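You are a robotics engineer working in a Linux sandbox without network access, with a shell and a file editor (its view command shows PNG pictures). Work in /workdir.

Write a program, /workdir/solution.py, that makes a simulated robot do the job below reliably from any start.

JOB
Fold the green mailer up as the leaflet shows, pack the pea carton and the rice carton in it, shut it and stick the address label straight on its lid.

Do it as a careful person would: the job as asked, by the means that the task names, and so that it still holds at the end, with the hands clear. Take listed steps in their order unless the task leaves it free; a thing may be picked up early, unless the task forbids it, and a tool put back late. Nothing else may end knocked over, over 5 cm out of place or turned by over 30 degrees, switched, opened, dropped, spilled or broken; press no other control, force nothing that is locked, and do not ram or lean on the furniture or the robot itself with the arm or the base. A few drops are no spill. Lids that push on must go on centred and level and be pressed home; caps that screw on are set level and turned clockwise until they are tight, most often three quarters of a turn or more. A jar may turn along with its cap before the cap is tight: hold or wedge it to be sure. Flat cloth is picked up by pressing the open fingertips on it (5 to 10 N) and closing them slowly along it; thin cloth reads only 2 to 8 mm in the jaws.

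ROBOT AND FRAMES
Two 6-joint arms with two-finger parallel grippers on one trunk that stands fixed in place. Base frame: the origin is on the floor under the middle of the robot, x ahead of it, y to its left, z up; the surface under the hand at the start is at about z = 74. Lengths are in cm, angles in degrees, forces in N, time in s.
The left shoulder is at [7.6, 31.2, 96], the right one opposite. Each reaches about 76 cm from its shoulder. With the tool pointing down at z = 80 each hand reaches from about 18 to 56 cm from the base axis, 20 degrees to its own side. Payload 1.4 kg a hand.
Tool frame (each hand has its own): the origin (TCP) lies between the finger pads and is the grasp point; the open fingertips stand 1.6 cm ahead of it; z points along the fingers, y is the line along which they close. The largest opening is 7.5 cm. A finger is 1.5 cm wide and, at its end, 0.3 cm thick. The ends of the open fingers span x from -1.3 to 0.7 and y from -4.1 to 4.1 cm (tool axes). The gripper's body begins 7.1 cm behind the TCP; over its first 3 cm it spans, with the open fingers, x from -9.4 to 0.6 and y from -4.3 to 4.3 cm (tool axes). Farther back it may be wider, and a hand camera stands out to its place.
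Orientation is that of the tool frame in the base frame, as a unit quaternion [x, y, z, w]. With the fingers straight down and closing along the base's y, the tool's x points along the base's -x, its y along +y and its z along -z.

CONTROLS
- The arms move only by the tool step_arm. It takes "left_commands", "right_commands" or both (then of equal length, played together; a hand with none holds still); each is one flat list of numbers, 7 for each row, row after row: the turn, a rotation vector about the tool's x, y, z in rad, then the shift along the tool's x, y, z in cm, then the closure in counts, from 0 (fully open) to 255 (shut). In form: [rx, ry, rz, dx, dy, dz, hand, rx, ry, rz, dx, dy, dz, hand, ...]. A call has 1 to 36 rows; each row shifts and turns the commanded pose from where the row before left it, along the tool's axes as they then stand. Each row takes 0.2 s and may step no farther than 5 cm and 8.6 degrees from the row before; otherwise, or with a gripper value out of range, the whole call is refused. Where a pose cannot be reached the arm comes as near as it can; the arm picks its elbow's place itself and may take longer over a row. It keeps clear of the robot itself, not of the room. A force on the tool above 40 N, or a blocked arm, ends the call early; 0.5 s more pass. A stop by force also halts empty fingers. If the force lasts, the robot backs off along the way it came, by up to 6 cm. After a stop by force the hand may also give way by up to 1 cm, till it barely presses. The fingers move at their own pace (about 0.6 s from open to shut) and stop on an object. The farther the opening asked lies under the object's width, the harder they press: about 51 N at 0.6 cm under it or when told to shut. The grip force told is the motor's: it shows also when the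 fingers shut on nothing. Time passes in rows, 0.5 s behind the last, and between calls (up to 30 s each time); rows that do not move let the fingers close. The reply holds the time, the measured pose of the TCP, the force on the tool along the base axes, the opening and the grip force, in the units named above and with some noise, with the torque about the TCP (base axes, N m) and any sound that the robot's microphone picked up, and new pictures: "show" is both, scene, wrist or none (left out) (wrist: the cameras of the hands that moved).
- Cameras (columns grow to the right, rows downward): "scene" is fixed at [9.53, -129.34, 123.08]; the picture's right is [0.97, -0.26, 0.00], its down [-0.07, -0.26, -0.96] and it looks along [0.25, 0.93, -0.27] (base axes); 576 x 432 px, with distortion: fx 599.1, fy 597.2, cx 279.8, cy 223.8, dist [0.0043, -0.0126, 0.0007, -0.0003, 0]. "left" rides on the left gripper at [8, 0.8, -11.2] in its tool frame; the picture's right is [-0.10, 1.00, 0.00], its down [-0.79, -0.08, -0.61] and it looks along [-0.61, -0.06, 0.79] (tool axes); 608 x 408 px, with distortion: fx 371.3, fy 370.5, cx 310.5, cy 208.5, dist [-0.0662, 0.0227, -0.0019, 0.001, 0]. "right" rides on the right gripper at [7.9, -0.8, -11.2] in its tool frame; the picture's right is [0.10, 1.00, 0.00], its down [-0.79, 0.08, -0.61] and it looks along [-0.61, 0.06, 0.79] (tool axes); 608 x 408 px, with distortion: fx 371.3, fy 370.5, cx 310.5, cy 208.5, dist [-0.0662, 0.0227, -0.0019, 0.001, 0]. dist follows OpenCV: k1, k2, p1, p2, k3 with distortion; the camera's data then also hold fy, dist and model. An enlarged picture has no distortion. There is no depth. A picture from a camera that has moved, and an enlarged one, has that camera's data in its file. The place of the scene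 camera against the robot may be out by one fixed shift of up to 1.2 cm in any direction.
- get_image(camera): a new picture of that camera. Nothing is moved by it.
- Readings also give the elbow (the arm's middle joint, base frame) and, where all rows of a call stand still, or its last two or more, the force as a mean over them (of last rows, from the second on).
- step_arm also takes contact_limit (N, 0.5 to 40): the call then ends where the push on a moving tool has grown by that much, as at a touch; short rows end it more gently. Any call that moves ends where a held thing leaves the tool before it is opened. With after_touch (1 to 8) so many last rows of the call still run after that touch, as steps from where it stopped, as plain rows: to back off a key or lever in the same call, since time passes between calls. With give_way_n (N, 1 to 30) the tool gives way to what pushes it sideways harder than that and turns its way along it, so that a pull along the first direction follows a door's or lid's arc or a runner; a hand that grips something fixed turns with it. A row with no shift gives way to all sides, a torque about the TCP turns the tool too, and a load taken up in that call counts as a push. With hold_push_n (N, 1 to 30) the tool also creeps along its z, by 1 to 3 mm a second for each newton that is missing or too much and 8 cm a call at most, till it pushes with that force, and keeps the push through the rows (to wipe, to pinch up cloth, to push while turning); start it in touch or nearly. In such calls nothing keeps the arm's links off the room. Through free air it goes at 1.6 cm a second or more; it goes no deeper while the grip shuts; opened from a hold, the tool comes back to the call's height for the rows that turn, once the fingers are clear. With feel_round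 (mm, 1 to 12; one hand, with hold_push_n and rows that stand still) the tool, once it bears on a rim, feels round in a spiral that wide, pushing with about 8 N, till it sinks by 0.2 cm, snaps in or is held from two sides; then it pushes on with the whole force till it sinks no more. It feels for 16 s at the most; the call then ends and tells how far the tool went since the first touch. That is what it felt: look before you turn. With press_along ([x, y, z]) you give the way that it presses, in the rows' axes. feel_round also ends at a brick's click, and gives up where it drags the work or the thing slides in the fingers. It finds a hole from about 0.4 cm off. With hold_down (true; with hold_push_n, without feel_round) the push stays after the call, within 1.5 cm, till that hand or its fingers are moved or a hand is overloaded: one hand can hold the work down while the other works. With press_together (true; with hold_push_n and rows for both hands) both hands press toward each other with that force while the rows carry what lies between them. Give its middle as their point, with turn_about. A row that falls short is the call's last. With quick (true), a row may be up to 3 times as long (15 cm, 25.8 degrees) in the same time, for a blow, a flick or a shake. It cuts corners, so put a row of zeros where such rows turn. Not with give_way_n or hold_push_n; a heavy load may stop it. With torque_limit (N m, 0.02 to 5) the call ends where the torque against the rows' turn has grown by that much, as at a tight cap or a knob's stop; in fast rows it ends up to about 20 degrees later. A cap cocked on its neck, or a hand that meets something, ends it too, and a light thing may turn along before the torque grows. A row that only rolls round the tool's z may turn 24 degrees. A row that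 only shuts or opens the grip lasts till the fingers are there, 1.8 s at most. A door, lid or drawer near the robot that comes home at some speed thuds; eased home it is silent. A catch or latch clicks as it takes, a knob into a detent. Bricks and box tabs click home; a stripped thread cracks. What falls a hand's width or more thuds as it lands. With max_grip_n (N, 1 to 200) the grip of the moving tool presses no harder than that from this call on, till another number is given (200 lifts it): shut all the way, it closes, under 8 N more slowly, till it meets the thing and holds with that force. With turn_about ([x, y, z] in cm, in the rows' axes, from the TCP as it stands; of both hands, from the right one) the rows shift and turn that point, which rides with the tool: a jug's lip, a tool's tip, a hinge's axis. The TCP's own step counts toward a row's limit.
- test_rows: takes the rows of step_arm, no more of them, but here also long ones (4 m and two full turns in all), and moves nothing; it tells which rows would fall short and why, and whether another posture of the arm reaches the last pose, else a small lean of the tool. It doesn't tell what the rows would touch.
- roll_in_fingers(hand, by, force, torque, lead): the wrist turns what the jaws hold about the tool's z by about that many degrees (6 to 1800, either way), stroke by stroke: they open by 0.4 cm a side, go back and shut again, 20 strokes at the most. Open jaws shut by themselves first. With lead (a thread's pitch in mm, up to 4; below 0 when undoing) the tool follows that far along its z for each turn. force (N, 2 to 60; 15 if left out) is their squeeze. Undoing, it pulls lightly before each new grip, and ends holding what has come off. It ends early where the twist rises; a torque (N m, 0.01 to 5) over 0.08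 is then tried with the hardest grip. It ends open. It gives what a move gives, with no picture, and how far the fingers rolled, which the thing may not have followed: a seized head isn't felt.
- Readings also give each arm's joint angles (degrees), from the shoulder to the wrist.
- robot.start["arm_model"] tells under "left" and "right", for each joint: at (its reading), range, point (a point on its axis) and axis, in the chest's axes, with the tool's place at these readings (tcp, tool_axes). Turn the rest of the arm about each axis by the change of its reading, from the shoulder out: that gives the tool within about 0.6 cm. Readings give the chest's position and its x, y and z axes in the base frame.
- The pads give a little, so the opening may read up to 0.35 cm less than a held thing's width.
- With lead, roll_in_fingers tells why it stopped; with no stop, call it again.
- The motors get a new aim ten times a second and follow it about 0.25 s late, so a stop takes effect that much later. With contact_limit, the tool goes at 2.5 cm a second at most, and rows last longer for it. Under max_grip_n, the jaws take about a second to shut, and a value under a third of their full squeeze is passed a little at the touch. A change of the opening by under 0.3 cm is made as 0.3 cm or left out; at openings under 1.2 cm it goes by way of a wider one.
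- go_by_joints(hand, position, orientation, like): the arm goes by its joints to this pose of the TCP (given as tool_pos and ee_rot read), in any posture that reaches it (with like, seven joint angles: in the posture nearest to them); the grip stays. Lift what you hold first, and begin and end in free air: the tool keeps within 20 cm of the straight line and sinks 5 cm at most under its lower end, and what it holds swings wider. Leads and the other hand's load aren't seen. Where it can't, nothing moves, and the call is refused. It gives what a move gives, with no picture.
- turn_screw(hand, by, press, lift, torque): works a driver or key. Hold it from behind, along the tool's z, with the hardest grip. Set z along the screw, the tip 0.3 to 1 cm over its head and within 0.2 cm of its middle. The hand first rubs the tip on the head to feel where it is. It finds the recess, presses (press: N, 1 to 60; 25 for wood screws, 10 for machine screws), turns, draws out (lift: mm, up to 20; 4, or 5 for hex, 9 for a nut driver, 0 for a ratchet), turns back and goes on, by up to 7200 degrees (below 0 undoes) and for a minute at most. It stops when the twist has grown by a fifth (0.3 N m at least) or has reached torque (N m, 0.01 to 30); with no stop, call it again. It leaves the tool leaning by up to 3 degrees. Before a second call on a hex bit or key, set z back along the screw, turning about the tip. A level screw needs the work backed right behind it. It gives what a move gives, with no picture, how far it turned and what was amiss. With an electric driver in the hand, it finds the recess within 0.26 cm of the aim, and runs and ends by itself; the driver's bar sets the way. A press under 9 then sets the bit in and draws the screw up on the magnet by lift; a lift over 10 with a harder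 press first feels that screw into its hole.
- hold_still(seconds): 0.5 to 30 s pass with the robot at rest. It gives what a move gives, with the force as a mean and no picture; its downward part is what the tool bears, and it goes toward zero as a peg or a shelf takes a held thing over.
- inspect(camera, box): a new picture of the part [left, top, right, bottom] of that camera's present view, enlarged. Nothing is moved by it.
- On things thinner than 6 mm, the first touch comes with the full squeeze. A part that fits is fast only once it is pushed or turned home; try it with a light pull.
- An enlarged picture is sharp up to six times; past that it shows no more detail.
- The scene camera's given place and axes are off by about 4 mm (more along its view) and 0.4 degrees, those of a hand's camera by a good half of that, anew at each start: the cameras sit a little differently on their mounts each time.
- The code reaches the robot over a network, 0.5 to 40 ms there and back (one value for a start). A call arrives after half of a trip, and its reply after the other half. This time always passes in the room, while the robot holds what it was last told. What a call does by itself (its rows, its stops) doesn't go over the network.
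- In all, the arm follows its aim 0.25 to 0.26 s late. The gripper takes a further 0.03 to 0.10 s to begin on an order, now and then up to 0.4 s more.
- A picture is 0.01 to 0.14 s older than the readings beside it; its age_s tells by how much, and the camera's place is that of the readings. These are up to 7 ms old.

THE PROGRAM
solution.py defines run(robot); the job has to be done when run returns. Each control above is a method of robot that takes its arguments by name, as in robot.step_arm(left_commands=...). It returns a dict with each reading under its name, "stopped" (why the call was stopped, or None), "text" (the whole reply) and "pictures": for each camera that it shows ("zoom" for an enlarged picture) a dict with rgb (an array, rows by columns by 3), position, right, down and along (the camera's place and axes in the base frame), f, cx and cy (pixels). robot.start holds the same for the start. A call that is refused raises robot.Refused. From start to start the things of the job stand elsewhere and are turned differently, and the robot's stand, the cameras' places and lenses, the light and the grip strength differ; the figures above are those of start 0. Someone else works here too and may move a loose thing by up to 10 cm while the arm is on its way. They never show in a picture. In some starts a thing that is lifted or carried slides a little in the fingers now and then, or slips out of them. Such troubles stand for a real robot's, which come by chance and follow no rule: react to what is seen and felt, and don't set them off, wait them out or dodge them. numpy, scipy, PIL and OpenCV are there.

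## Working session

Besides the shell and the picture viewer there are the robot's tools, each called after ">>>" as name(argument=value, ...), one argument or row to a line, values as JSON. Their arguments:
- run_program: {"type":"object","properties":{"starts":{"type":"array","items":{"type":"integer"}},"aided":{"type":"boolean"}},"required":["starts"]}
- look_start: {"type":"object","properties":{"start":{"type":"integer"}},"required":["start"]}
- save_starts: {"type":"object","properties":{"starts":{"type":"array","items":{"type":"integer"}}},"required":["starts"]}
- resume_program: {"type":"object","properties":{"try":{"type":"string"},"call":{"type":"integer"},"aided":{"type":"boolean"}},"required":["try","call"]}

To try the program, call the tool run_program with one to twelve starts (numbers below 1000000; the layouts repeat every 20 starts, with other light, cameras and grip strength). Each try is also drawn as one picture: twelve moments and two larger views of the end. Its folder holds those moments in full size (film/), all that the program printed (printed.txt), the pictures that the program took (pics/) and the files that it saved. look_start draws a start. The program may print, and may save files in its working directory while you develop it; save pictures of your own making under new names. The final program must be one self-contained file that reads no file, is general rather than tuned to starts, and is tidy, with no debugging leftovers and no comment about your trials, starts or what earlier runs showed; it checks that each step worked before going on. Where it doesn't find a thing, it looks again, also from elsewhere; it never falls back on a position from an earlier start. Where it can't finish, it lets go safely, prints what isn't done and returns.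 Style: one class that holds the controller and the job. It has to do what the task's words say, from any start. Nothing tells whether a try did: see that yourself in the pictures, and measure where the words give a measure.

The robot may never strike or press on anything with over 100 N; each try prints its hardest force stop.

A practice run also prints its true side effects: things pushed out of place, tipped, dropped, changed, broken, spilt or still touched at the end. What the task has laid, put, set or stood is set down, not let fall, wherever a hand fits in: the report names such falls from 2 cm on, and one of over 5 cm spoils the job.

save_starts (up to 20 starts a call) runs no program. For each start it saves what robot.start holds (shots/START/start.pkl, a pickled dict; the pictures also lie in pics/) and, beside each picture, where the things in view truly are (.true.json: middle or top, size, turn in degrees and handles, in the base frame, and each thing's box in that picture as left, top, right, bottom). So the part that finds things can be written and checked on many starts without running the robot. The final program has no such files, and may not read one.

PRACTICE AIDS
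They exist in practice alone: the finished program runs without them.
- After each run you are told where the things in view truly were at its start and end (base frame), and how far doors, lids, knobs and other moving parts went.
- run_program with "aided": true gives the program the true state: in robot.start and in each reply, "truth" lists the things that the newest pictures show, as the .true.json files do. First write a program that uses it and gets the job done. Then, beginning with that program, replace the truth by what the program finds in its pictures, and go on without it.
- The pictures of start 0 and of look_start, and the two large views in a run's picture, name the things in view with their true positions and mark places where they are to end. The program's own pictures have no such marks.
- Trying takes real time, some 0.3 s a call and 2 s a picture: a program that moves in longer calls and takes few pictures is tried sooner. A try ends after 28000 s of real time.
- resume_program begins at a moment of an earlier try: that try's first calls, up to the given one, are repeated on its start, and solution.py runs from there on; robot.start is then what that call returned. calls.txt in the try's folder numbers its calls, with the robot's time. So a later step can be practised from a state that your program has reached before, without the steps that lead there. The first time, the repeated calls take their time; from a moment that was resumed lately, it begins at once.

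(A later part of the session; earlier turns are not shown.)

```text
truly, parts that move: green mailer right inner wall turns from 90 (shut) to 0 (open) degrees: 0 at the start, -1.3 to 97.1 on the way, 91.4 at the end; green mailer right wall top turns from 90 (shut) to 0 (open) degrees: 0 at the start, -0.2 to 99.6 on the way, 87.8 at the end; green mailer right back ear turns from 90 (shut) to 0 (open) degrees: 0 at the start, -37.8 to 147 on the way, 89.5 at the end; green mailer right outer wall turns from 90 (shut) to 0 (open) degrees: 0 at the start, 0 to 90.5 on the way, 89.5 at the end; green mailer right lid wing turns from 90 (shut) to 0 (open) degrees: 0 at the start, -2.8 to 164.1 on the way, 92.6 at the end; green mailer right front ear turns from 90 (shut) to 0 (open) degrees: -0 at the start, -19.5 to 150 on the way, 89.5 at the end; green mailer left front ear turns from 90 (shut) to 0 (open) degrees: -0 at the start, -19.5 to 145.6 on the way, 89.5 at the end; green mailer front wall turns from 90 (shut) to 0 (open) degrees: 0 at the start, 0 to 143.1 on the way, 89.4 at the end

start 206: the program ran to its end; ended at 801 s after 358 calls; force stops 0; side effects: none; picture: runs/118_start206/film.png
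truly, at the start (base frame, cm): green mailer middle [38.0, 4.1, 74.1], turned -94.0 degrees; pea carton middle [44.1, 50.2, 76.3], turned -154.0 degrees; green mailer inside top [38.4, 4.1, 74.3], turned -94.0 degrees; rice carton middle [48.4, 40.1, 76.3], turned -161.0 degrees; address label middle [34.8, -32.7, 82.4], turned -98.0 degrees; green mailer front wall middle [29.2, 4.8, 74.1], turned to 0.0 degrees (shut 90.0, open 0.0); green mailer right front ear middle [28.4, -7.9, 74.1], turned to -0.0 degrees (shut 90.0, open 0.0); green mailer right outer wall middle [37.0, -8.9, 74.1], turned to 0.0 degrees (shut 90.0, open 0.0); green mailer right wall top middle [36.8, -11.8, 74.1], turned to 0.0 degrees (shut 90.0, open 0.0); green mailer right inner wall middle [36.5, -14.8, 74.1], turned to 0.0 degrees (shut 90.0, open 0.0); green mailer left front ear middle [30.3, 17.4, 74.1], turned to -0.0 degrees (shut 90.0, open 0.0); green mailer left inner wall middle [39.4, 23.0, 74.1], turned to 0.0 degrees (shut 90.0, open 0.0); green mailer left wall top middle [39.2, 20.0, 74.1], turned to 0.0 degrees (shut 90.0, open 0.0); green mailer left outer wall middle [39.0, 17.1, 74.1], turned to 0.0 degrees (shut 90.0, open 0.0); green mailer back wall middle [46.8, 3.4, 74.1], turned to -0.0 degrees (shut 90.0, open 0.0); green mailer right back ear middle [45.7, -9.2, 74.1], turned to 0.0 degrees (shut 90.0, open 0.0)
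truly, at the end (base frame, cm): address label middle [41.8, -1.5, 79.4], turned -88.0 degrees; green mailer left wall top middle [40.8, 10.4, 79.5], turned to 85.5 degrees (shut 90.0, open 0.0); green mailer right wall top middle [41.5, -9.6, 79.5], turned to 89.2 degrees (shut 90.0, open 0.0); green mailer left outer wall middle [40.8, 10.8, 76.8], turned to 89.5 degrees (shut 90.0, open 0.0); green mailer right outer wall middle [41.6, -9.9, 76.8], turned to 89.5 degrees (shut 90.0, open 0.0); green mailer left lid wing middle [40.8, 9.6, 77.3], turned to 91.1 degrees (shut 90.0, open 0.0); green mailer left inner wall middle [40.8, 10.1, 76.9], turned to 93.7 degrees (shut 90.0, open 0.0); green mailer right lid wing middle [41.5, -8.7, 77.3], turned to 91.9 degrees (shut 90.0, open 0.0); green mailer right inner wall middle [41.5, -9.2, 76.9], turned to 90.1 degrees (shut 90.0, open 0.0); label feeder middle [38.4, -33.4, 78.6], turned -98.0 degrees; green mailer lid middle [41.2, 0.4, 79.2], turned to 91.1 degrees (shut 90.0, open 0.0); parcel label board middle [43.3, -34.0, 75.9], turned -98.0 degrees; green mailer front wall middle [35.0, 0.2, 76.8], turned to 89.4 degrees (shut 90.0, open 0.0); green mailer tuck flap middle [35.3, 0.2, 76.7], turned to 88.4 degrees (shut 90.0, open 0.0); green mailer back wall middle [47.3, 0.7, 76.8], turned to 91.1 degrees (shut 90.0, open 0.0); parcel goods board middle [46.3, 45.1, 75.9], turned -157.0 degrees
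truly, parts that move: green mailer front wall turns from 90 (shut) to 0 (open) degrees: 0 at the start, 0 to 143.8 on the way, 89.4 at the end; green mailer right front ear turns from 90 (shut) to 0 (open) degrees: -0 at the start, -21.4 to 150.3 on the way, 89.5 at the end; green mailer right outer wall turns from 90 (shut) to 0 (open) degrees: 0 at the start, 0 to 90.5 on the way, 89.5 at the end; green mailer right wall top turns from 90 (shut) to 0 (open) degrees: 0 at the start, -0.3 to 99.4 on the way, 89.2 at the end; green mailer right inner wall turns from 90 (shut) to 0 (open) degrees: 0 at the start, -2 to 104.3 on the way, 90.1 at the end; green mailer left front ear turns from 90 (shut) to 0 (open) degrees: -0 at the start, -21.4 to 147.4 on the way, 89.5 at the end; green mailer left inner wall turns from 90 (shut) to 0 (open) degrees: 0 at the start, -1.2 to 100 on the way, 93.7 at the end; green mailer left wall top turns from 90 (shut) to 0 (open) degrees: 0 at the start, -0.2 to 98.3 on the way, 85.5 at the end

start 207: the program ran to its end; ended at 808 s after 379 calls; force stops 0; side effects: none; picture: runs/118_start207/film.png
truly, at the start (base frame, cm): green mailer middle [35.3, -3.7, 74.1], turned -147.0 degrees; pea carton middle [40.9, 38.6, 76.3], turned 138.0 degrees; green mailer inside top [35.5, -4.1, 74.3], turned -147.0 degrees; rice carton middle [33.2, 30.7, 76.3], turned 131.0 degrees; address label middle [36.1, -44.1, 82.4], turned -85.0 degrees; green mailer right back ear middle [29.3, -17.9, 74.1], turned to 0.0 degrees (shut 90.0, open 0.0); green mailer right outer wall middle [24.4, -10.8, 74.1], turned to 0.0 degrees (shut 90.0, open 0.0); green mailer back wall middle [40.1, -11.1, 74.1], turned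 to -0.0 degrees (shut 90.0, open 0.0); green mailer front wall middle [30.6, 3.7, 74.1], turned to 0.0 degrees (shut 90.0, open 0.0); green mailer left front ear middle [41.3, 10.4, 74.1], turned to -0.0 degrees (shut 90.0, open 0.0); green mailer right lid wing middle [35.5, -24.6, 74.1], turned to 0.0 degrees (shut 90.0, open 0.0); green mailer lid middle [44.8, -18.4, 74.1], turned to 0.0 degrees (shut 90.0, open 0.0); parcel goods board middle [37.0, 34.7, 75.9], turned 135.0 degrees; green mailer left outer wall middle [46.3, 3.3, 74.1], turned to 0.0 degrees (shut 90.0, open 0.0); green mailer left wall top middle [48.8, 4.9, 74.1], turned to 0.0 degrees (shut 90.0, open 0.0); green mailer left back ear middle [50.7, -4.2, 74.1], turned to 0.0 degrees (shut 90.0, open 0.0)
truly, at the end (base frame, cm): green mailer middle [41.3, -3.8, 74.1], turned -88.0 degrees; address label middle [42.2, -5.8, 79.4], turned -87.0 degrees; green mailer right wall top middle [41.5, -13.8, 79.5], turned to 89.8 degrees (shut 90.0, open 0.0); green mailer left wall top middle [41.0, 6.2, 79.5], turned to 88.9 degrees (shut 90.0, open 0.0); green mailer right outer wall middle [41.5, -14.2, 76.8], turned to 89.5 degrees (shut 90.0, open 0.0); green mailer left outer wall middle [41.0, 6.5, 76.8], turned to 89.5 degrees (shut 90.0, open 0.0); green mailer right lid wing middle [41.5, -13.0, 77.3], turned to 91.4 degrees (shut 90.0, open 0.0); green mailer left lid wing middle [41.0, 5.4, 77.3], turned to 90.0 degrees (shut 90.0, open 0.0); green mailer right inner wall middle [41.5, -13.5, 76.8], turned to 89.4 degrees (shut 90.0, open 0.0); green mailer left inner wall middle [41.0, 5.8, 76.9], turned to 90.3 degrees (shut 90.0, open 0.0); green mailer lid middle [41.3, -3.8,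 79.2], turned to 91.4 degrees (shut 90.0, open 0.0); label feeder middle [39.8, -43.8, 78.6], turned -85.0 degrees; green mailer front wall middle [35.1, -4.0, 76.8], turned to 89.4 degrees (shut 90.0, open 0.0); green mailer tuck flap middle [35.4, -4.0, 76.7], turned to 88.1 degrees (shut 90.0, open 0.0); parcel goods board middle [37.0, 34.7, 75.9], turned 135.0 degrees; green mailer back wall middle [47.4, -3.6, 76.8], turned to 90.8 degrees (shut 90.0, open 0.0)
truly, parts that move: green mailer right back ear turns from 90 (shut) to 0 (open) degrees: 0 at the start, -46.8 to 147.3 on the way, 89.5 at the end; green mailer right outer wall turns from 90 (shut) to 0 (open) degrees: 0 at the start, 0 to 90.5 on the way, 89.5 at the end; green mailer back wall turns from 90 (shut) to 0 (open) degrees: -0 at the start, -0 to 152.8 on the way, 90.8 at the end; green mailer front wall turns from 90 (shut) to 0 (open) degrees: 0 at the start, 0 to 143.3 on the way, 89.4 at the end; green mailer left front ear turns from 90 (shut) to 0 (open) degrees: -0 at the start, -20 to 142.7 on the way, 89.5 at the end; green mailer right lid wing turns from 90 (shut) to 0 (open) degrees: 0 at the start, -11.5 to 162.3 on the way, 91.4 at the end; green mailer lid turns from 90 (shut) to 0 (open) degrees: 0 at the start, -22 to 91.4 on the way, 91.4 at the end; green mailer left outer wall turns from 90 (shut) to 0 (open) degrees: 0 at the start, 0 to 90.5 on the way, 89.5 at the end

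start 208: the program ran to its end; ended at 819 s after 396 calls; force stops 1, the hardest at 40 N; side effects: none; picture: runs/118_start208/film.png
truly, at the start (base frame, cm): green mailer middle [37.6, 8.3, 74.1], turned -75.0 degrees; pea carton middle [43.3, 40.2, 76.3], turned 82.0 degrees; green mailer inside top [38.0, 8.4, 74.3], turned -75.0 degrees; rice carton middle [32.5, 42.3, 76.3], turned 75.0 degrees; address label middle [29.2, -31.1, 82.4], turned -91.0 degrees; label feeder middle [32.9, -31.2, 78.6], turned -91.0 degrees; parcel label board middle [37.8, -31.3, 75.9], turned -91.0 degrees; parcel goods board middle [37.9, 41.3, 75.9], turned 79.0 degrees; green mailer left inner wall middle [32.8, 26.6, 74.1], turned to 0.0 degrees (shut 90.0, open 0.0); green mailer right inner wall middle [42.4, -10.0, 74.1], turned to 0.0 degrees (shut 90.0, open 0.0); green mailer left wall top middle [33.5, 23.8, 74.1], turned to 0.0 degrees (shut 90.0, open 0.0); green mailer right front ear middle [32.4, -6.2, 74.1], turned to -0.0 degrees (shut 90.0, open 0.0); green mailer right wall top middle [41.7, -7.1, 74.1], turned to 0.0 degrees (shut 90.0, open 0.0); green mailer left front ear middle [26.0, 18.4, 74.1], turned to -0.0 degrees (shut 90.0, open 0.0); green mailer left outer wall middle [34.3, 20.9, 74.1], turned to 0.0 degrees (shut 90.0, open 0.0); green mailer right outer wall middle [40.9, -4.2, 74.1], turned to 0.0 degrees (shut 90.0, open 0.0)
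truly, at the end (base frame, cm): address label middle [42.5, -1.5, 79.4], turned -89.0 degrees; green mailer left wall top middle [41.8, 10.9, 79.5], turned to 88.6 degrees (shut 90.0, open 0.0); green mailer right wall top middle [42.0, -9.1, 79.5], turned to 89.6 degrees (shut 90.0, open 0.0); green mailer left outer wall middle [41.8, 11.3, 76.8], turned to 89.5 degrees (shut 90.0, open 0.0); green mailer left lid wing middle [41.7, 10.0, 77.3], turned to 91.9 degrees (shut 90.0, open 0.0); green mailer left inner wall middle [41.8, 10.5, 76.9], turned to 90.7 degrees (shut 90.0, open 0.0); green mailer right outer wall middle [42.0, -9.5, 76.8], turned to 89.5 degrees (shut 90.0, open 0.0); green mailer right lid wing middle [42.0, -8.2, 77.3], turned to 91.5 degrees (shut 90.0, open 0.0); green mailer right inner wall middle [42.0, -8.7, 76.9], turned to 89.7 degrees (shut 90.0, open 0.0); label feeder middle [32.9, -31.2, 78.6], turned -91.0 degrees; parcel label board middle [37.8, -31.3, 75.9], turned -91.0 degrees; green mailer lid middle [42.0, 0.9, 79.2], turned to 91.2 degrees (shut 90.0, open 0.0); green mailer front wall middle [35.7, 0.8, 76.8], turned to 89.4 degrees (shut 90.0, open 0.0); green mailer tuck flap middle [36.0, 0.8, 76.7], turned to 88.3 degrees (shut 90.0, open 0.0); green mailer back wall middle [48.0, 1.0, 76.8], turned to 91.0 degrees (shut 90.0, open 0.0); parcel goods board middle [37.9, 41.3, 75.9], turned 79.0 degrees
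truly, parts that move: green mailer left inner wall turns from 90 (shut) to 0 (open) degrees: 0 at the start, -1.3 to 110.3 on the way, 90.7 at the end; green mailer right inner wall turns from 90 (shut) to 0 (open) degrees: 0 at the start, -1.4 to 110.7 on the way, 89.7 at the end; green mailer left wall top turns from 90 (shut) to 0 (open) degrees: 0 at the start, -0.4 to 98.8 on the way, 88.6 at the end; green mailer right front ear turns from 90 (shut) to 0 (open) degrees: -0 at the start, -27.9 to 147.4 on the way, 89.5 at the end; green mailer right wall top turns from 90 (shut) to 0 (open) degrees: 0 at the start, -0.3 to 99.3 on the way, 89.6 at the end; green mailer left front ear turns from 90 (shut) to 0 (open) degrees: -0 at the start, -27.9 to 147.3 on the way, 89.5 at the end; green mailer left outer wall turns from 90 (shut) to 0 (open) degrees: 0 at the start, 0 to 90.6 on the way, 89.5 at the end; green mailer right outer wall turns from 90 (shut) to 0 (open) degrees: 0 at the start, 0 to 90.5 on the way, 89.5 at the end

start 209: the program ran to its end; ended at 842 s after 401 calls; force stops 0; side effects: none; picture: runs/118_start209/film.png
truly, at the start (base frame, cm): green mailer middle [36.7, -9.1, 74.1], turned -88.0 degrees; pea carton middle [38.0, 37.3, 76.3], turned 162.0 degrees; green mailer inside top [37.1, -9.1, 74.3], turned -88.0 degrees; rice carton middle [34.1, 27.0, 76.3], turned 155.0 degrees; address label middle [34.0, -52.8, 82.4], turned -65.0 degrees; green mailer right outer wall middle [37.1, -22.1, 74.1], turned to 0.0 degrees (shut 90.0, open 0.0); green mailer left inner wall middle [36.0, 9.8, 74.1], turned to 0.0 degrees (shut 90.0, open 0.0); green mailer right wall top middle [37.2, -25.1,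 74.1], turned to 0.0 degrees (shut 90.0, open 0.0); green mailer right front ear middle [28.4, -22.1, 74.1], turned to -0.0 degrees (shut 90.0, open 0.0); green mailer left wall top middle [36.1, 6.9, 74.1], turned to 0.0 degrees (shut 90.0, open 0.0); green mailer left front ear middle [27.6, 3.3, 74.1], turned to -0.0 degrees (shut 90.0, open 0.0); green mailer right inner wall middle [37.3, -28.0, 74.1], turned to 0.0 degrees (shut 90.0, open 0.0); green mailer left outer wall middle [36.2, 3.9, 74.1], turned to 0.0 degrees (shut 90.0, open 0.0); green mailer front wall middle [27.9, -9.4, 74.1], turned to 0.0 degrees (shut 90.0, open 0.0); green mailer right back ear middle [45.7, -21.5, 74.1], turned to 0.0 degrees (shut 90.0, open 0.0); green mailer back wall middle [45.5, -8.8, 74.1], turned to -0.0 degrees (shut 90.0, open 0.0)
truly, at the end (base frame, cm): green mailer middle [40.5, -7.4, 74.1], turned -90.0 degrees; address label middle [40.8, -9.4, 79.4], turned -89.0 degrees; green mailer left wall top middle [40.4, 2.6, 79.5], turned to 83.9 degrees (shut 90.0, open 0.0); green mailer right wall top middle [40.5, -17.4, 79.5], turned to 90.4 degrees (shut 90.0, open 0.0); green mailer left outer wall middle [40.4, 2.9, 76.8], turned to 89.5 degrees (shut 90.0, open 0.0); green mailer right outer wall middle [40.5, -17.8, 76.8], turned to 89.5 degrees (shut 90.0, open 0.0); green mailer left lid wing middle [40.3, 1.8, 77.3], turned to 90.4 degrees (shut 90.0, open 0.0); green mailer left inner wall middle [40.4, 2.2, 76.9], turned to 95.3 degrees (shut 90.0, open 0.0); green mailer right lid wing middle [40.5, -16.5, 77.3], turned to 92.8 degrees (shut 90.0, open 0.0); green mailer right inner wall middle [40.5, -17.1, 76.8], turned to 88.9 degrees (shut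 90.0, open 0.0); green mailer lid middle [40.5, -7.4, 79.2], turned to 91.4 degrees (shut 90.0, open 0.0); green mailer front wall middle [34.3, -7.5, 76.8], turned to 89.4 degrees (shut 90.0, open 0.0); green mailer tuck flap middle [34.6, -7.5, 76.7], turned to 88.1 degrees (shut 90.0, open 0.0); parcel goods board middle [36.1, 32.2, 75.9], turned 159.0 degrees; green mailer back wall middle [46.6, -7.4, 76.8], turned to 90.8 degrees (shut 90.0, open 0.0); label feeder middle [37.3, -51.3, 78.6], turned -65.0 degrees
truly, parts that move: green mailer right outer wall turns from 90 (shut) to 0 (open) degrees: 0 at the start, 0 to 90.5 on the way, 89.5 at the end; green mailer left inner wall turns from 90 (shut) to 0 (open) degrees: 0 at the start, 0 to 111.4 on the way, 95.3 at the end; green mailer right wall top turns from 90 (shut) to 0 (open) degrees: 0 at the start, -0.3 to 99.3 on the way, 90.4 at the end; green mailer right front ear turns from 90 (shut) to 0 (open) degrees: -0 at the start, -21.6 to 147.6 on the way, 89.5 at the end; green mailer left wall top turns from 90 (shut) to 0 (open) degrees: 0 at the start, -0.3 to 98.1 on the way, 83.9 at the end; green mailer left front ear turns from 90 (shut) to 0 (open) degrees: -0 at the start, -21.6 to 146.2 on the way, 89.5 at the end; green mailer right inner wall turns from 90 (shut) to 0 (open) degrees: 0 at the start, -0.7 to 109 on the way, 88.9 at the end; green mailer left outer wall turns from 90 (shut) to 0 (open) degrees: 0 at the start, 0 to 90.5 on the way, 89.5 at the end

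start 210: the program ran to its end; ended at 802 s after 369 calls; force stops 1, the hardest at 40 N; side effects: none; picture: runs/118_start210/film.png
truly, at the start (base frame, cm): green mailer middle [40.4, -1.9, 74.1], turned -114.0 degrees; pea carton middle [37.6, 34.1, 76.3], turned -84.0 degrees; green mailer inside top [40.8, -2.1, 74.3], turned -114.0 degrees; rice carton middle [48.6, 34.7, 76.3], turned -91.0 degrees; address label middle [40.6, -35.3, 82.4], turned -80.0 degrees; green mailer left front ear middle [37.5, 13.2, 74.1], turned to -0.0 degrees (shut 90.0, open 0.0); label feeder middle [44.3, -34.7, 78.6], turned -80.0 degrees; green mailer front wall middle [32.4, 1.6, 74.1], turned to 0.0 degrees (shut 90.0, open 0.0); green mailer left outer wall middle [45.6, 10.0, 74.1], turned to 0.0 degrees (shut 90.0, open 0.0); green mailer left wall top middle [46.8, 12.7, 74.1], turned to 0.0 degrees (shut 90.0, open 0.0); green mailer left inner wall middle [48.0, 15.4, 74.1], turned to 0.0 degrees (shut 90.0, open 0.0); parcel label board middle [49.1, -33.9, 75.9], turned -80.0 degrees; parcel goods board middle [43.1, 34.4, 75.9], turned -87.0 degrees; green mailer right inner wall middle [32.9, -19.3, 74.1], turned to 0.0 degrees (shut 90.0, open 0.0); green mailer right front ear middle [27.4, -10.1, 74.1], turned to -0.0 degrees (shut 90.0, open 0.0); green mailer left back ear middle [53.5, 6.2, 74.1], turned to 0.0 degrees (shut 90.0, open 0.0)
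truly, at the end (base frame, cm): green mailer middle [41.7, -2.2, 74.1], turned -91.0 degrees; address label middle [42.9, -4.6, 79.5], turned -91.0 degrees; green mailer right wall top middle [41.5, -12.2, 79.5], turned to 84.8 degrees (shut 90.0, open 0.0); green mailer left wall top middle [41.9, 7.8, 79.5], turned to 88.5 degrees (shut 90.0, open 0.0); green mailer right outer wall middle [41.5, -12.6, 76.8], turned to 89.5 degrees (shut 90.0, open 0.0); green mailer right lid wing middle [41.5, -11.3, 77.3], turned to 92.5 degrees (shut 90.0, open 0.0); green mailer right inner wall middle [41.5, -11.9, 76.9], turned to 94.4 degrees (shut 90.0, open 0.0); green mailer left outer wall middle [41.9, 8.1, 76.8], turned to 89.5 degrees (shut 90.0, open 0.0); green mailer left lid wing middle [41.8, 6.9, 77.3], turned to 92.1 degrees (shut 90.0, open 0.0); green mailer left inner wall middle [41.9, 7.4, 76.9], turned to 90.7 degrees (shut 90.0, open 0.0); label feeder middle [44.3, -34.7, 78.6], turned -80.0 degrees; green mailer lid middle [41.8, -2.2, 79.2], turned to 91.2 degrees (shut 90.0, open 0.0); parcel label board middle [49.1, -33.9, 75.9], turned -80.0 degrees; green mailer front wall middle [35.5, -2.1, 76.8], turned to 89.4 degrees (shut 90.0, open 0.0); green mailer tuck flap middle [35.8, -2.1, 76.7], turned to 88.3 degrees (shut 90.0, open 0.0); green mailer back wall middle [47.8, -2.4, 76.8], turned to 91.0 degrees (shut 90.0, open 0.0)
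truly, parts that move: green mailer left front ear turns from 90 (shut) to 0 (open) degrees: -0 at the start, -16.2 to 148.7 on the way, 89.5 at the end; green mailer front wall turns from 90 (shut) to 0 (open) degrees: 0 at the start, 0 to 142 on the way, 89.4 at the end; green mailer left outer wall turns from 90 (shut) to 0 (open) degrees: 0 at the start, 0 to 90.5 on the way, 89.5 at the end; green mailer left wall top turns from 90 (shut) to 0 (open) degrees: 0 at the start, -0.3 to 94.7 on the way, 88.5 at the end; green mailer left inner wall turns from 90 (shut) to 0 (open) degrees: 0 at the start, -0.2 to 110.3 on the way, 90.7 at the end; green mailer right inner wall turns from 90 (shut) to 0 (open) degrees: 0 at the start, -2.2 to 100.7 on the way, 94.4 at the end; green mailer right front ear turns from 90 (shut) to 0 (open) degrees: -0 at the start, -16.2 to 144.5 on the way, 89.5 at the end; green mailer left back ear turns from 90 (shut) to 0 (open) degrees: 0 at the start, -51.7 to 147.3 on the way, 89.5 at the end

start 211: the program ran to its end; ended at 824 s after 388 calls; force stops 0; side effects: none; picture: runs/118_start211/film.png
truly, at the start (base frame, cm): green mailer middle [47.0, -12.1, 74.1], turned -62.0 degrees; pea carton middle [47.8, 35.8, 76.3], turned -155.0 degrees; green mailer inside top [47.4, -11.9, 74.3], turned -62.0 degrees; rice carton middle [51.9, 25.6, 76.3], turned -162.0 degrees; address label middle [39.5, -47.9, 82.4], turned -90.0 degrees; green mailer left inner wall middle [38.3, 4.6, 74.1], turned to 0.0 degrees (shut 90.0, open 0.0); green mailer left wall top middle [39.6, 2.0, 74.1], turned to 0.0 degrees (shut 90.0, open 0.0); green mailer left front ear middle [33.4, -4.9, 74.1], turned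 to -0.0 degrees (shut 90.0, open 0.0); green mailer front wall middle [39.3, -16.2, 74.1], turned to 0.0 degrees (shut 90.0, open 0.0); green mailer left outer wall middle [41.0, -0.6, 74.1], turned to 0.0 degrees (shut 90.0, open 0.0); green mailer right front ear middle [45.2, -27.4, 74.1], turned to -0.0 degrees (shut 90.0, open 0.0); green mailer left back ear middle [48.8, 3.2, 74.1], turned to 0.0 degrees (shut 90.0, open 0.0); green mailer right outer wall middle [53.1, -23.6, 74.1], turned to 0.0 degrees (shut 90.0, open 0.0); green mailer right wall top middle [54.4, -26.3, 74.1], turned to 0.0 degrees (shut 90.0, open 0.0); green mailer back wall middle [54.8, -8.0, 74.1], turned to -0.0 degrees (shut 90.0, open 0.0); parcel goods board middle [49.8, 30.7, 75.9], turned -158.0 degrees
truly, at the end (base frame, cm): green mailer middle [44.0, -4.1, 74.1], turned -78.0 degrees; address label middle [45.1, -5.7, 79.5], turned -80.0 degrees; green mailer right wall top middle [46.0, -13.9, 79.5], turned to 89.7 degrees (shut 90.0, open 0.0); green mailer left wall top middle [42.0, 5.8, 79.5], turned to 88.5 degrees (shut 90.0, open 0.0); green mailer right outer wall middle [46.1, -14.2, 76.8], turned to 89.5 degrees (shut 90.0, open 0.0); green mailer right lid wing middle [45.8, -13.0, 77.3], turned to 92.1 degrees (shut 90.0, open 0.0); green mailer right inner wall middle [45.9, -13.5, 76.9], turned to 89.5 degrees (shut 90.0, open 0.0); green mailer left outer wall middle [41.9, 6.1, 76.8], turned to 89.5 degrees (shut 90.0, open 0.0); green mailer left lid wing middle [42.1, 4.9, 77.3], turned to 91.0 degrees (shut 90.0, open 0.0); green mailer left inner wall middle [42.0, 5.4, 76.9], turned to 90.8 degrees (shut 90.0, open 0.0); green mailer lid middle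 [44.1, -4.0, 79.2], turned to 91.3 degrees (shut 90.0, open 0.0); green mailer front wall middle [37.9, -5.3, 76.8], turned to 89.4 degrees (shut 90.0, open 0.0); green mailer tuck flap middle [38.2, -5.2, 76.7], turned to 88.2 degrees (shut 90.0, open 0.0); green mailer back wall middle [50.0, -2.8, 76.8], turned to 90.9 degrees (shut 90.0, open 0.0); parcel goods board middle [49.8, 30.7, 75.9], turned -158.0 degrees; label feeder middle [43.2, -47.9, 78.6], turned -90.0 degrees
truly, parts that move: green mailer left inner wall turns from 90 (shut) to 0 (open) degrees: 0 at the start, 0 to 103.8 on the way, 90.8 at the end; green mailer left wall top turns from 90 (shut) to 0 (open) degrees: 0 at the start, -0.2 to 99.2 on the way, 88.5 at the end; green mailer left front ear turns from 90 (shut) to 0 (open) degrees: -0 at the start, -28 to 147.8 on the way, 89.5 at the end; green mailer front wall turns from 90 (shut) to 0 (open) degrees: 0 at the start, 0 to 146.8 on the way, 89.4 at the end; green mailer left outer wall turns from 90 (shut) to 0 (open) degrees: 0 at the start, 0 to 90.6 on the way, 89.5 at the end; green mailer right front ear turns from 90 (shut) to 0 (open) degrees: -0 at the start, -28 to 149.2 on the way, 89.5 at the end; green mailer left back ear turns from 90 (shut) to 0 (open) degrees: 0 at the start, -37.4 to 154 on the way, 89.5 at the end; green mailer right outer wall turns from 90 (shut) to 0 (open) degrees: 0 at the start, 0 to 90.5 on the way, 89.5 at the end
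```

```bash
cd /workdir; for d in runs/118_*; do echo "$d: $(cat $d/printed.txt | wc -c) $(cat $d/printed.txt | head -3)"; done; ls runs/118_start200 runs/118_start200/film; ls runs/118_start200/pics | wc -l; for s in 205 208 210; do grep -n -i "stop" runs/118_start$s/calls.txt | cut -c1-250; done; head -5 runs/118_start200/calls.txt | cut -c1-250
```

```text
runs/118_start200: 0 
runs/118_start201: 0 
runs/118_start202: 0 
runs/118_start203: 0 
runs/118_start204: 0 
runs/118_start205: 0 
runs/118_start206: 0 
runs/118_start207: 0 
runs/118_start208: 0 
runs/118_start209: 0 
runs/118_start210: 0 
runs/118_start211: 0 
runs/118_start200:
calls.txt
film
film.png
pics
printed.txt
solution.py

runs/118_start200/film:
00_0s.png
01_37s.png
02_61s.png
03_106s.png
04_137s.png
05_195s.png
06_250s.png
07_357s.png
08_448s.png
09_619s.png
10_727s.png
11_812s.png
212
1 2.6 s go_by_joints
2 3.4 s go_by_joints
3 5.0 s step_arm
4 5.0 s get_image
5 5.1 s get_image
```

View /workdir/runs/118_start211/film.png

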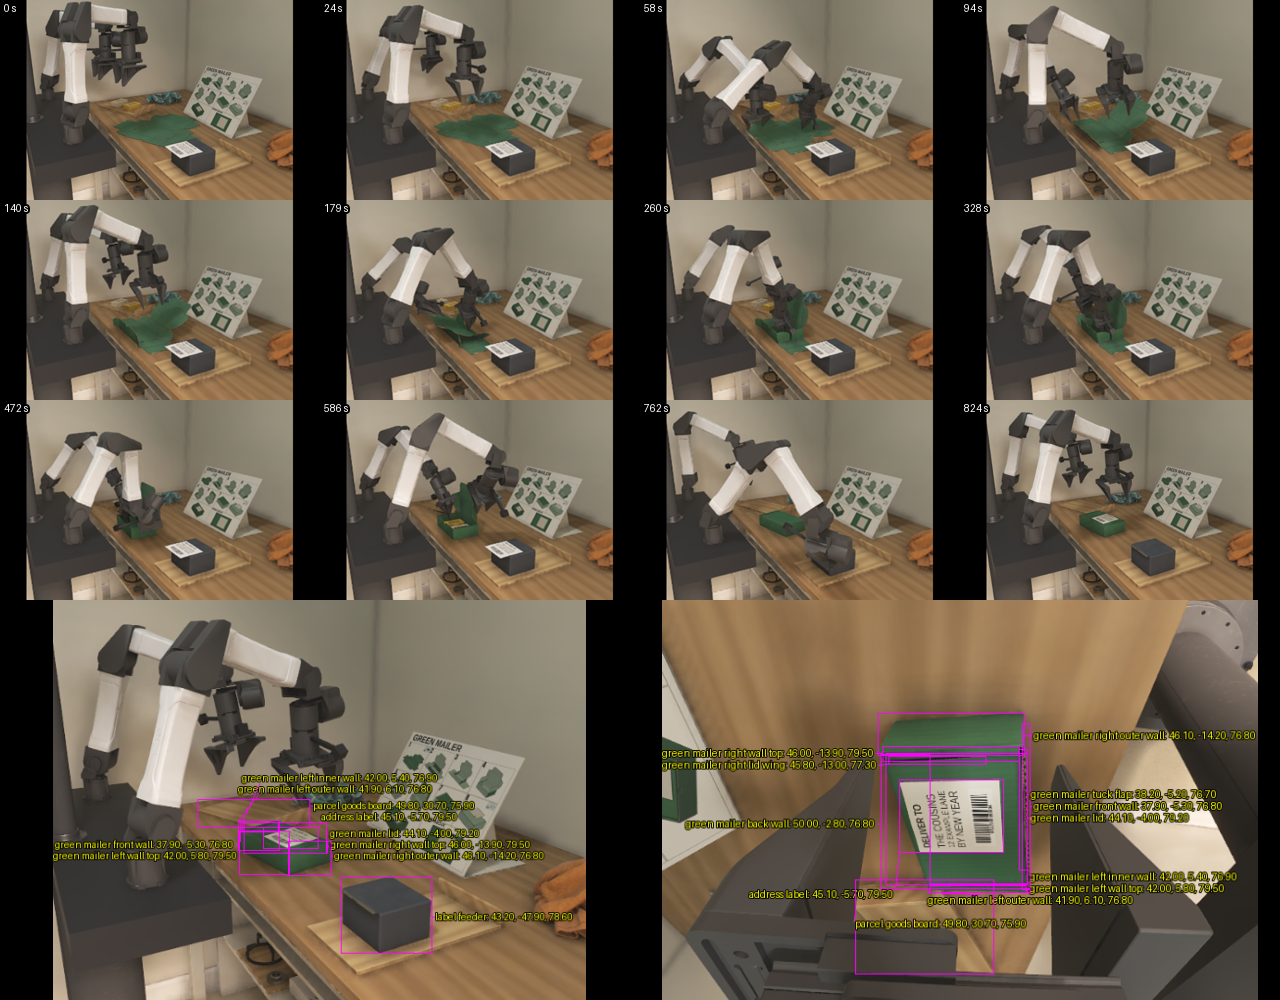

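```bash
cd /workdir; ls runs/118_start211/pics | tail -8; cat > /tmp/mont.py <<'E'
import glob,cv2,numpy as np,sys
pat=sys.argv[1]
ims=[]
for d in sorted(glob.glob(f'runs/{pat}')):
    f=cv2.imread(d+'/film.png')[600:1000,662:1258]
    p=sorted(glob.glob(d+'/pics/*right*.png'))[-1]
    im=cv2.imread(p); im=cv2.resize(im,(456,306),interpolation=cv2.INTER_AREA); cv2.putText(im,d[-3:],(5,20),0,0.7,(0,255,255),2); ims.append(im)
ims+= [ims[0]*0]*(-len(ims)%4)
cv2.imwrite('/tmp/a.jpg',np.vstack([np.hstack(ims[i:i+4]) for i in range(0,len(ims),4)]),[1,92])
E
python3 /tmp/mont.py '118_*'
```

```text
435_right.json
435_right.png
436_zoom.json
436_zoom.png
437_left.json
437_left.png
438_right.json
438_right.png
```

View /tmp/a.jpg

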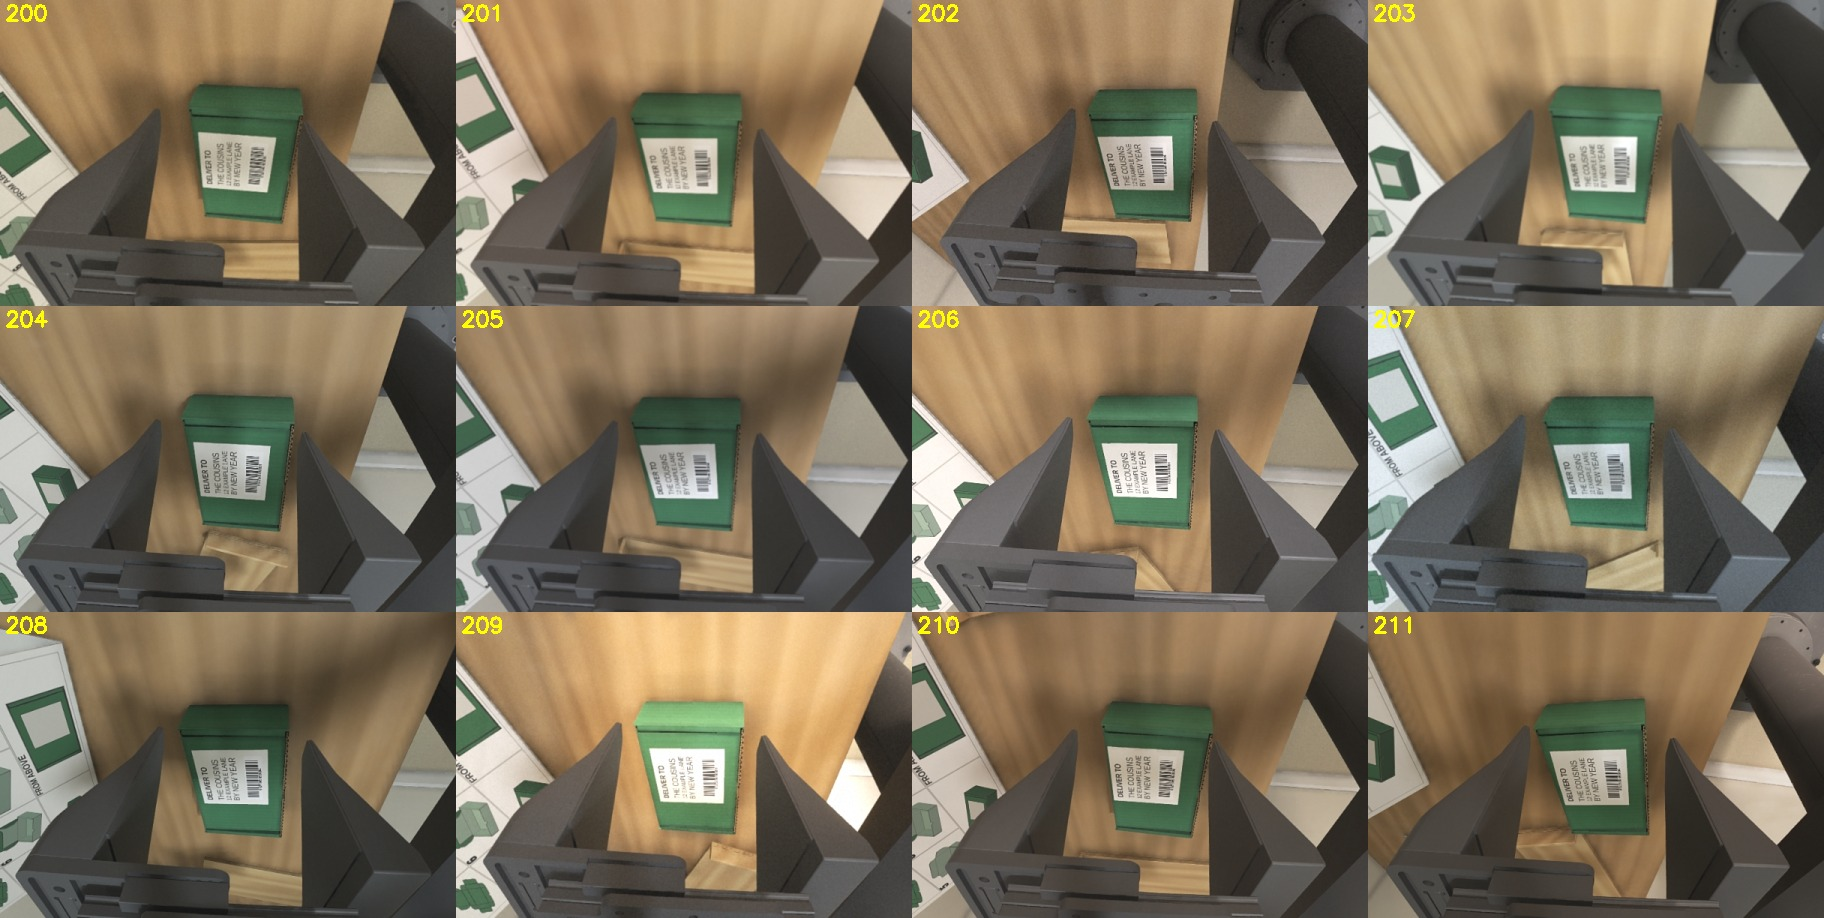

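```bash
cd /workdir; cat > /tmp/mont2.py <<'E'
import glob,cv2,json,numpy as np,sys
ims=[]
for d in sorted(glob.glob(f'runs/{sys.argv[1]}')):
    # the last wrist picture taken from straight ahead of the lid
    best=None
    for p in sorted(glob.glob(d+'/pics/*left.json')+glob.glob(d+'/pics/*right.json')):
        j=json.load(open(p)); a=j.get('along') or j['camera']['along']; pos=j.get('position')
        if int(p.split('/')[-1][:3])>250 and abs(a[1])<0.25 and abs(pos[1])<12 and pos[2]>98: best=p
    im=cv2.imread(best[:-5]+'.png'); im=cv2.resize(im,(456,306),interpolation=cv2.INTER_AREA); cv2.putText(im,d[-3:]+' '+best.split('/')[-1][:3],(5,20),0,0.7,(0,255,255),2); ims.append(im)
ims+= [ims[0]*0]*(-len(ims)%4)
cv2.imwrite('/tmp/a.jpg',np.vstack([np.hstack(ims[i:i+4]) for i in range(0,len(ims),4)]),[1,90])
E
python3 /tmp/mont2.py '118_*'; python3 - <<'E'
import glob,cv2,numpy as np
ims=[]
for s in (209,211):
    for cam in ('right','left'):
        im=cv2.imread(sorted(glob.glob(f'/workdir/runs/118_start{s}/pics/*{cam}.png'))[-1]); ims.append(cv2.resize(im[100:320,200:420],(440,440),interpolation=cv2.INTER_CUBIC))
cv2.imwrite('/tmp/b.jpg',np.hstack(ims),[1,92])
E
```

```text
(no output)
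```

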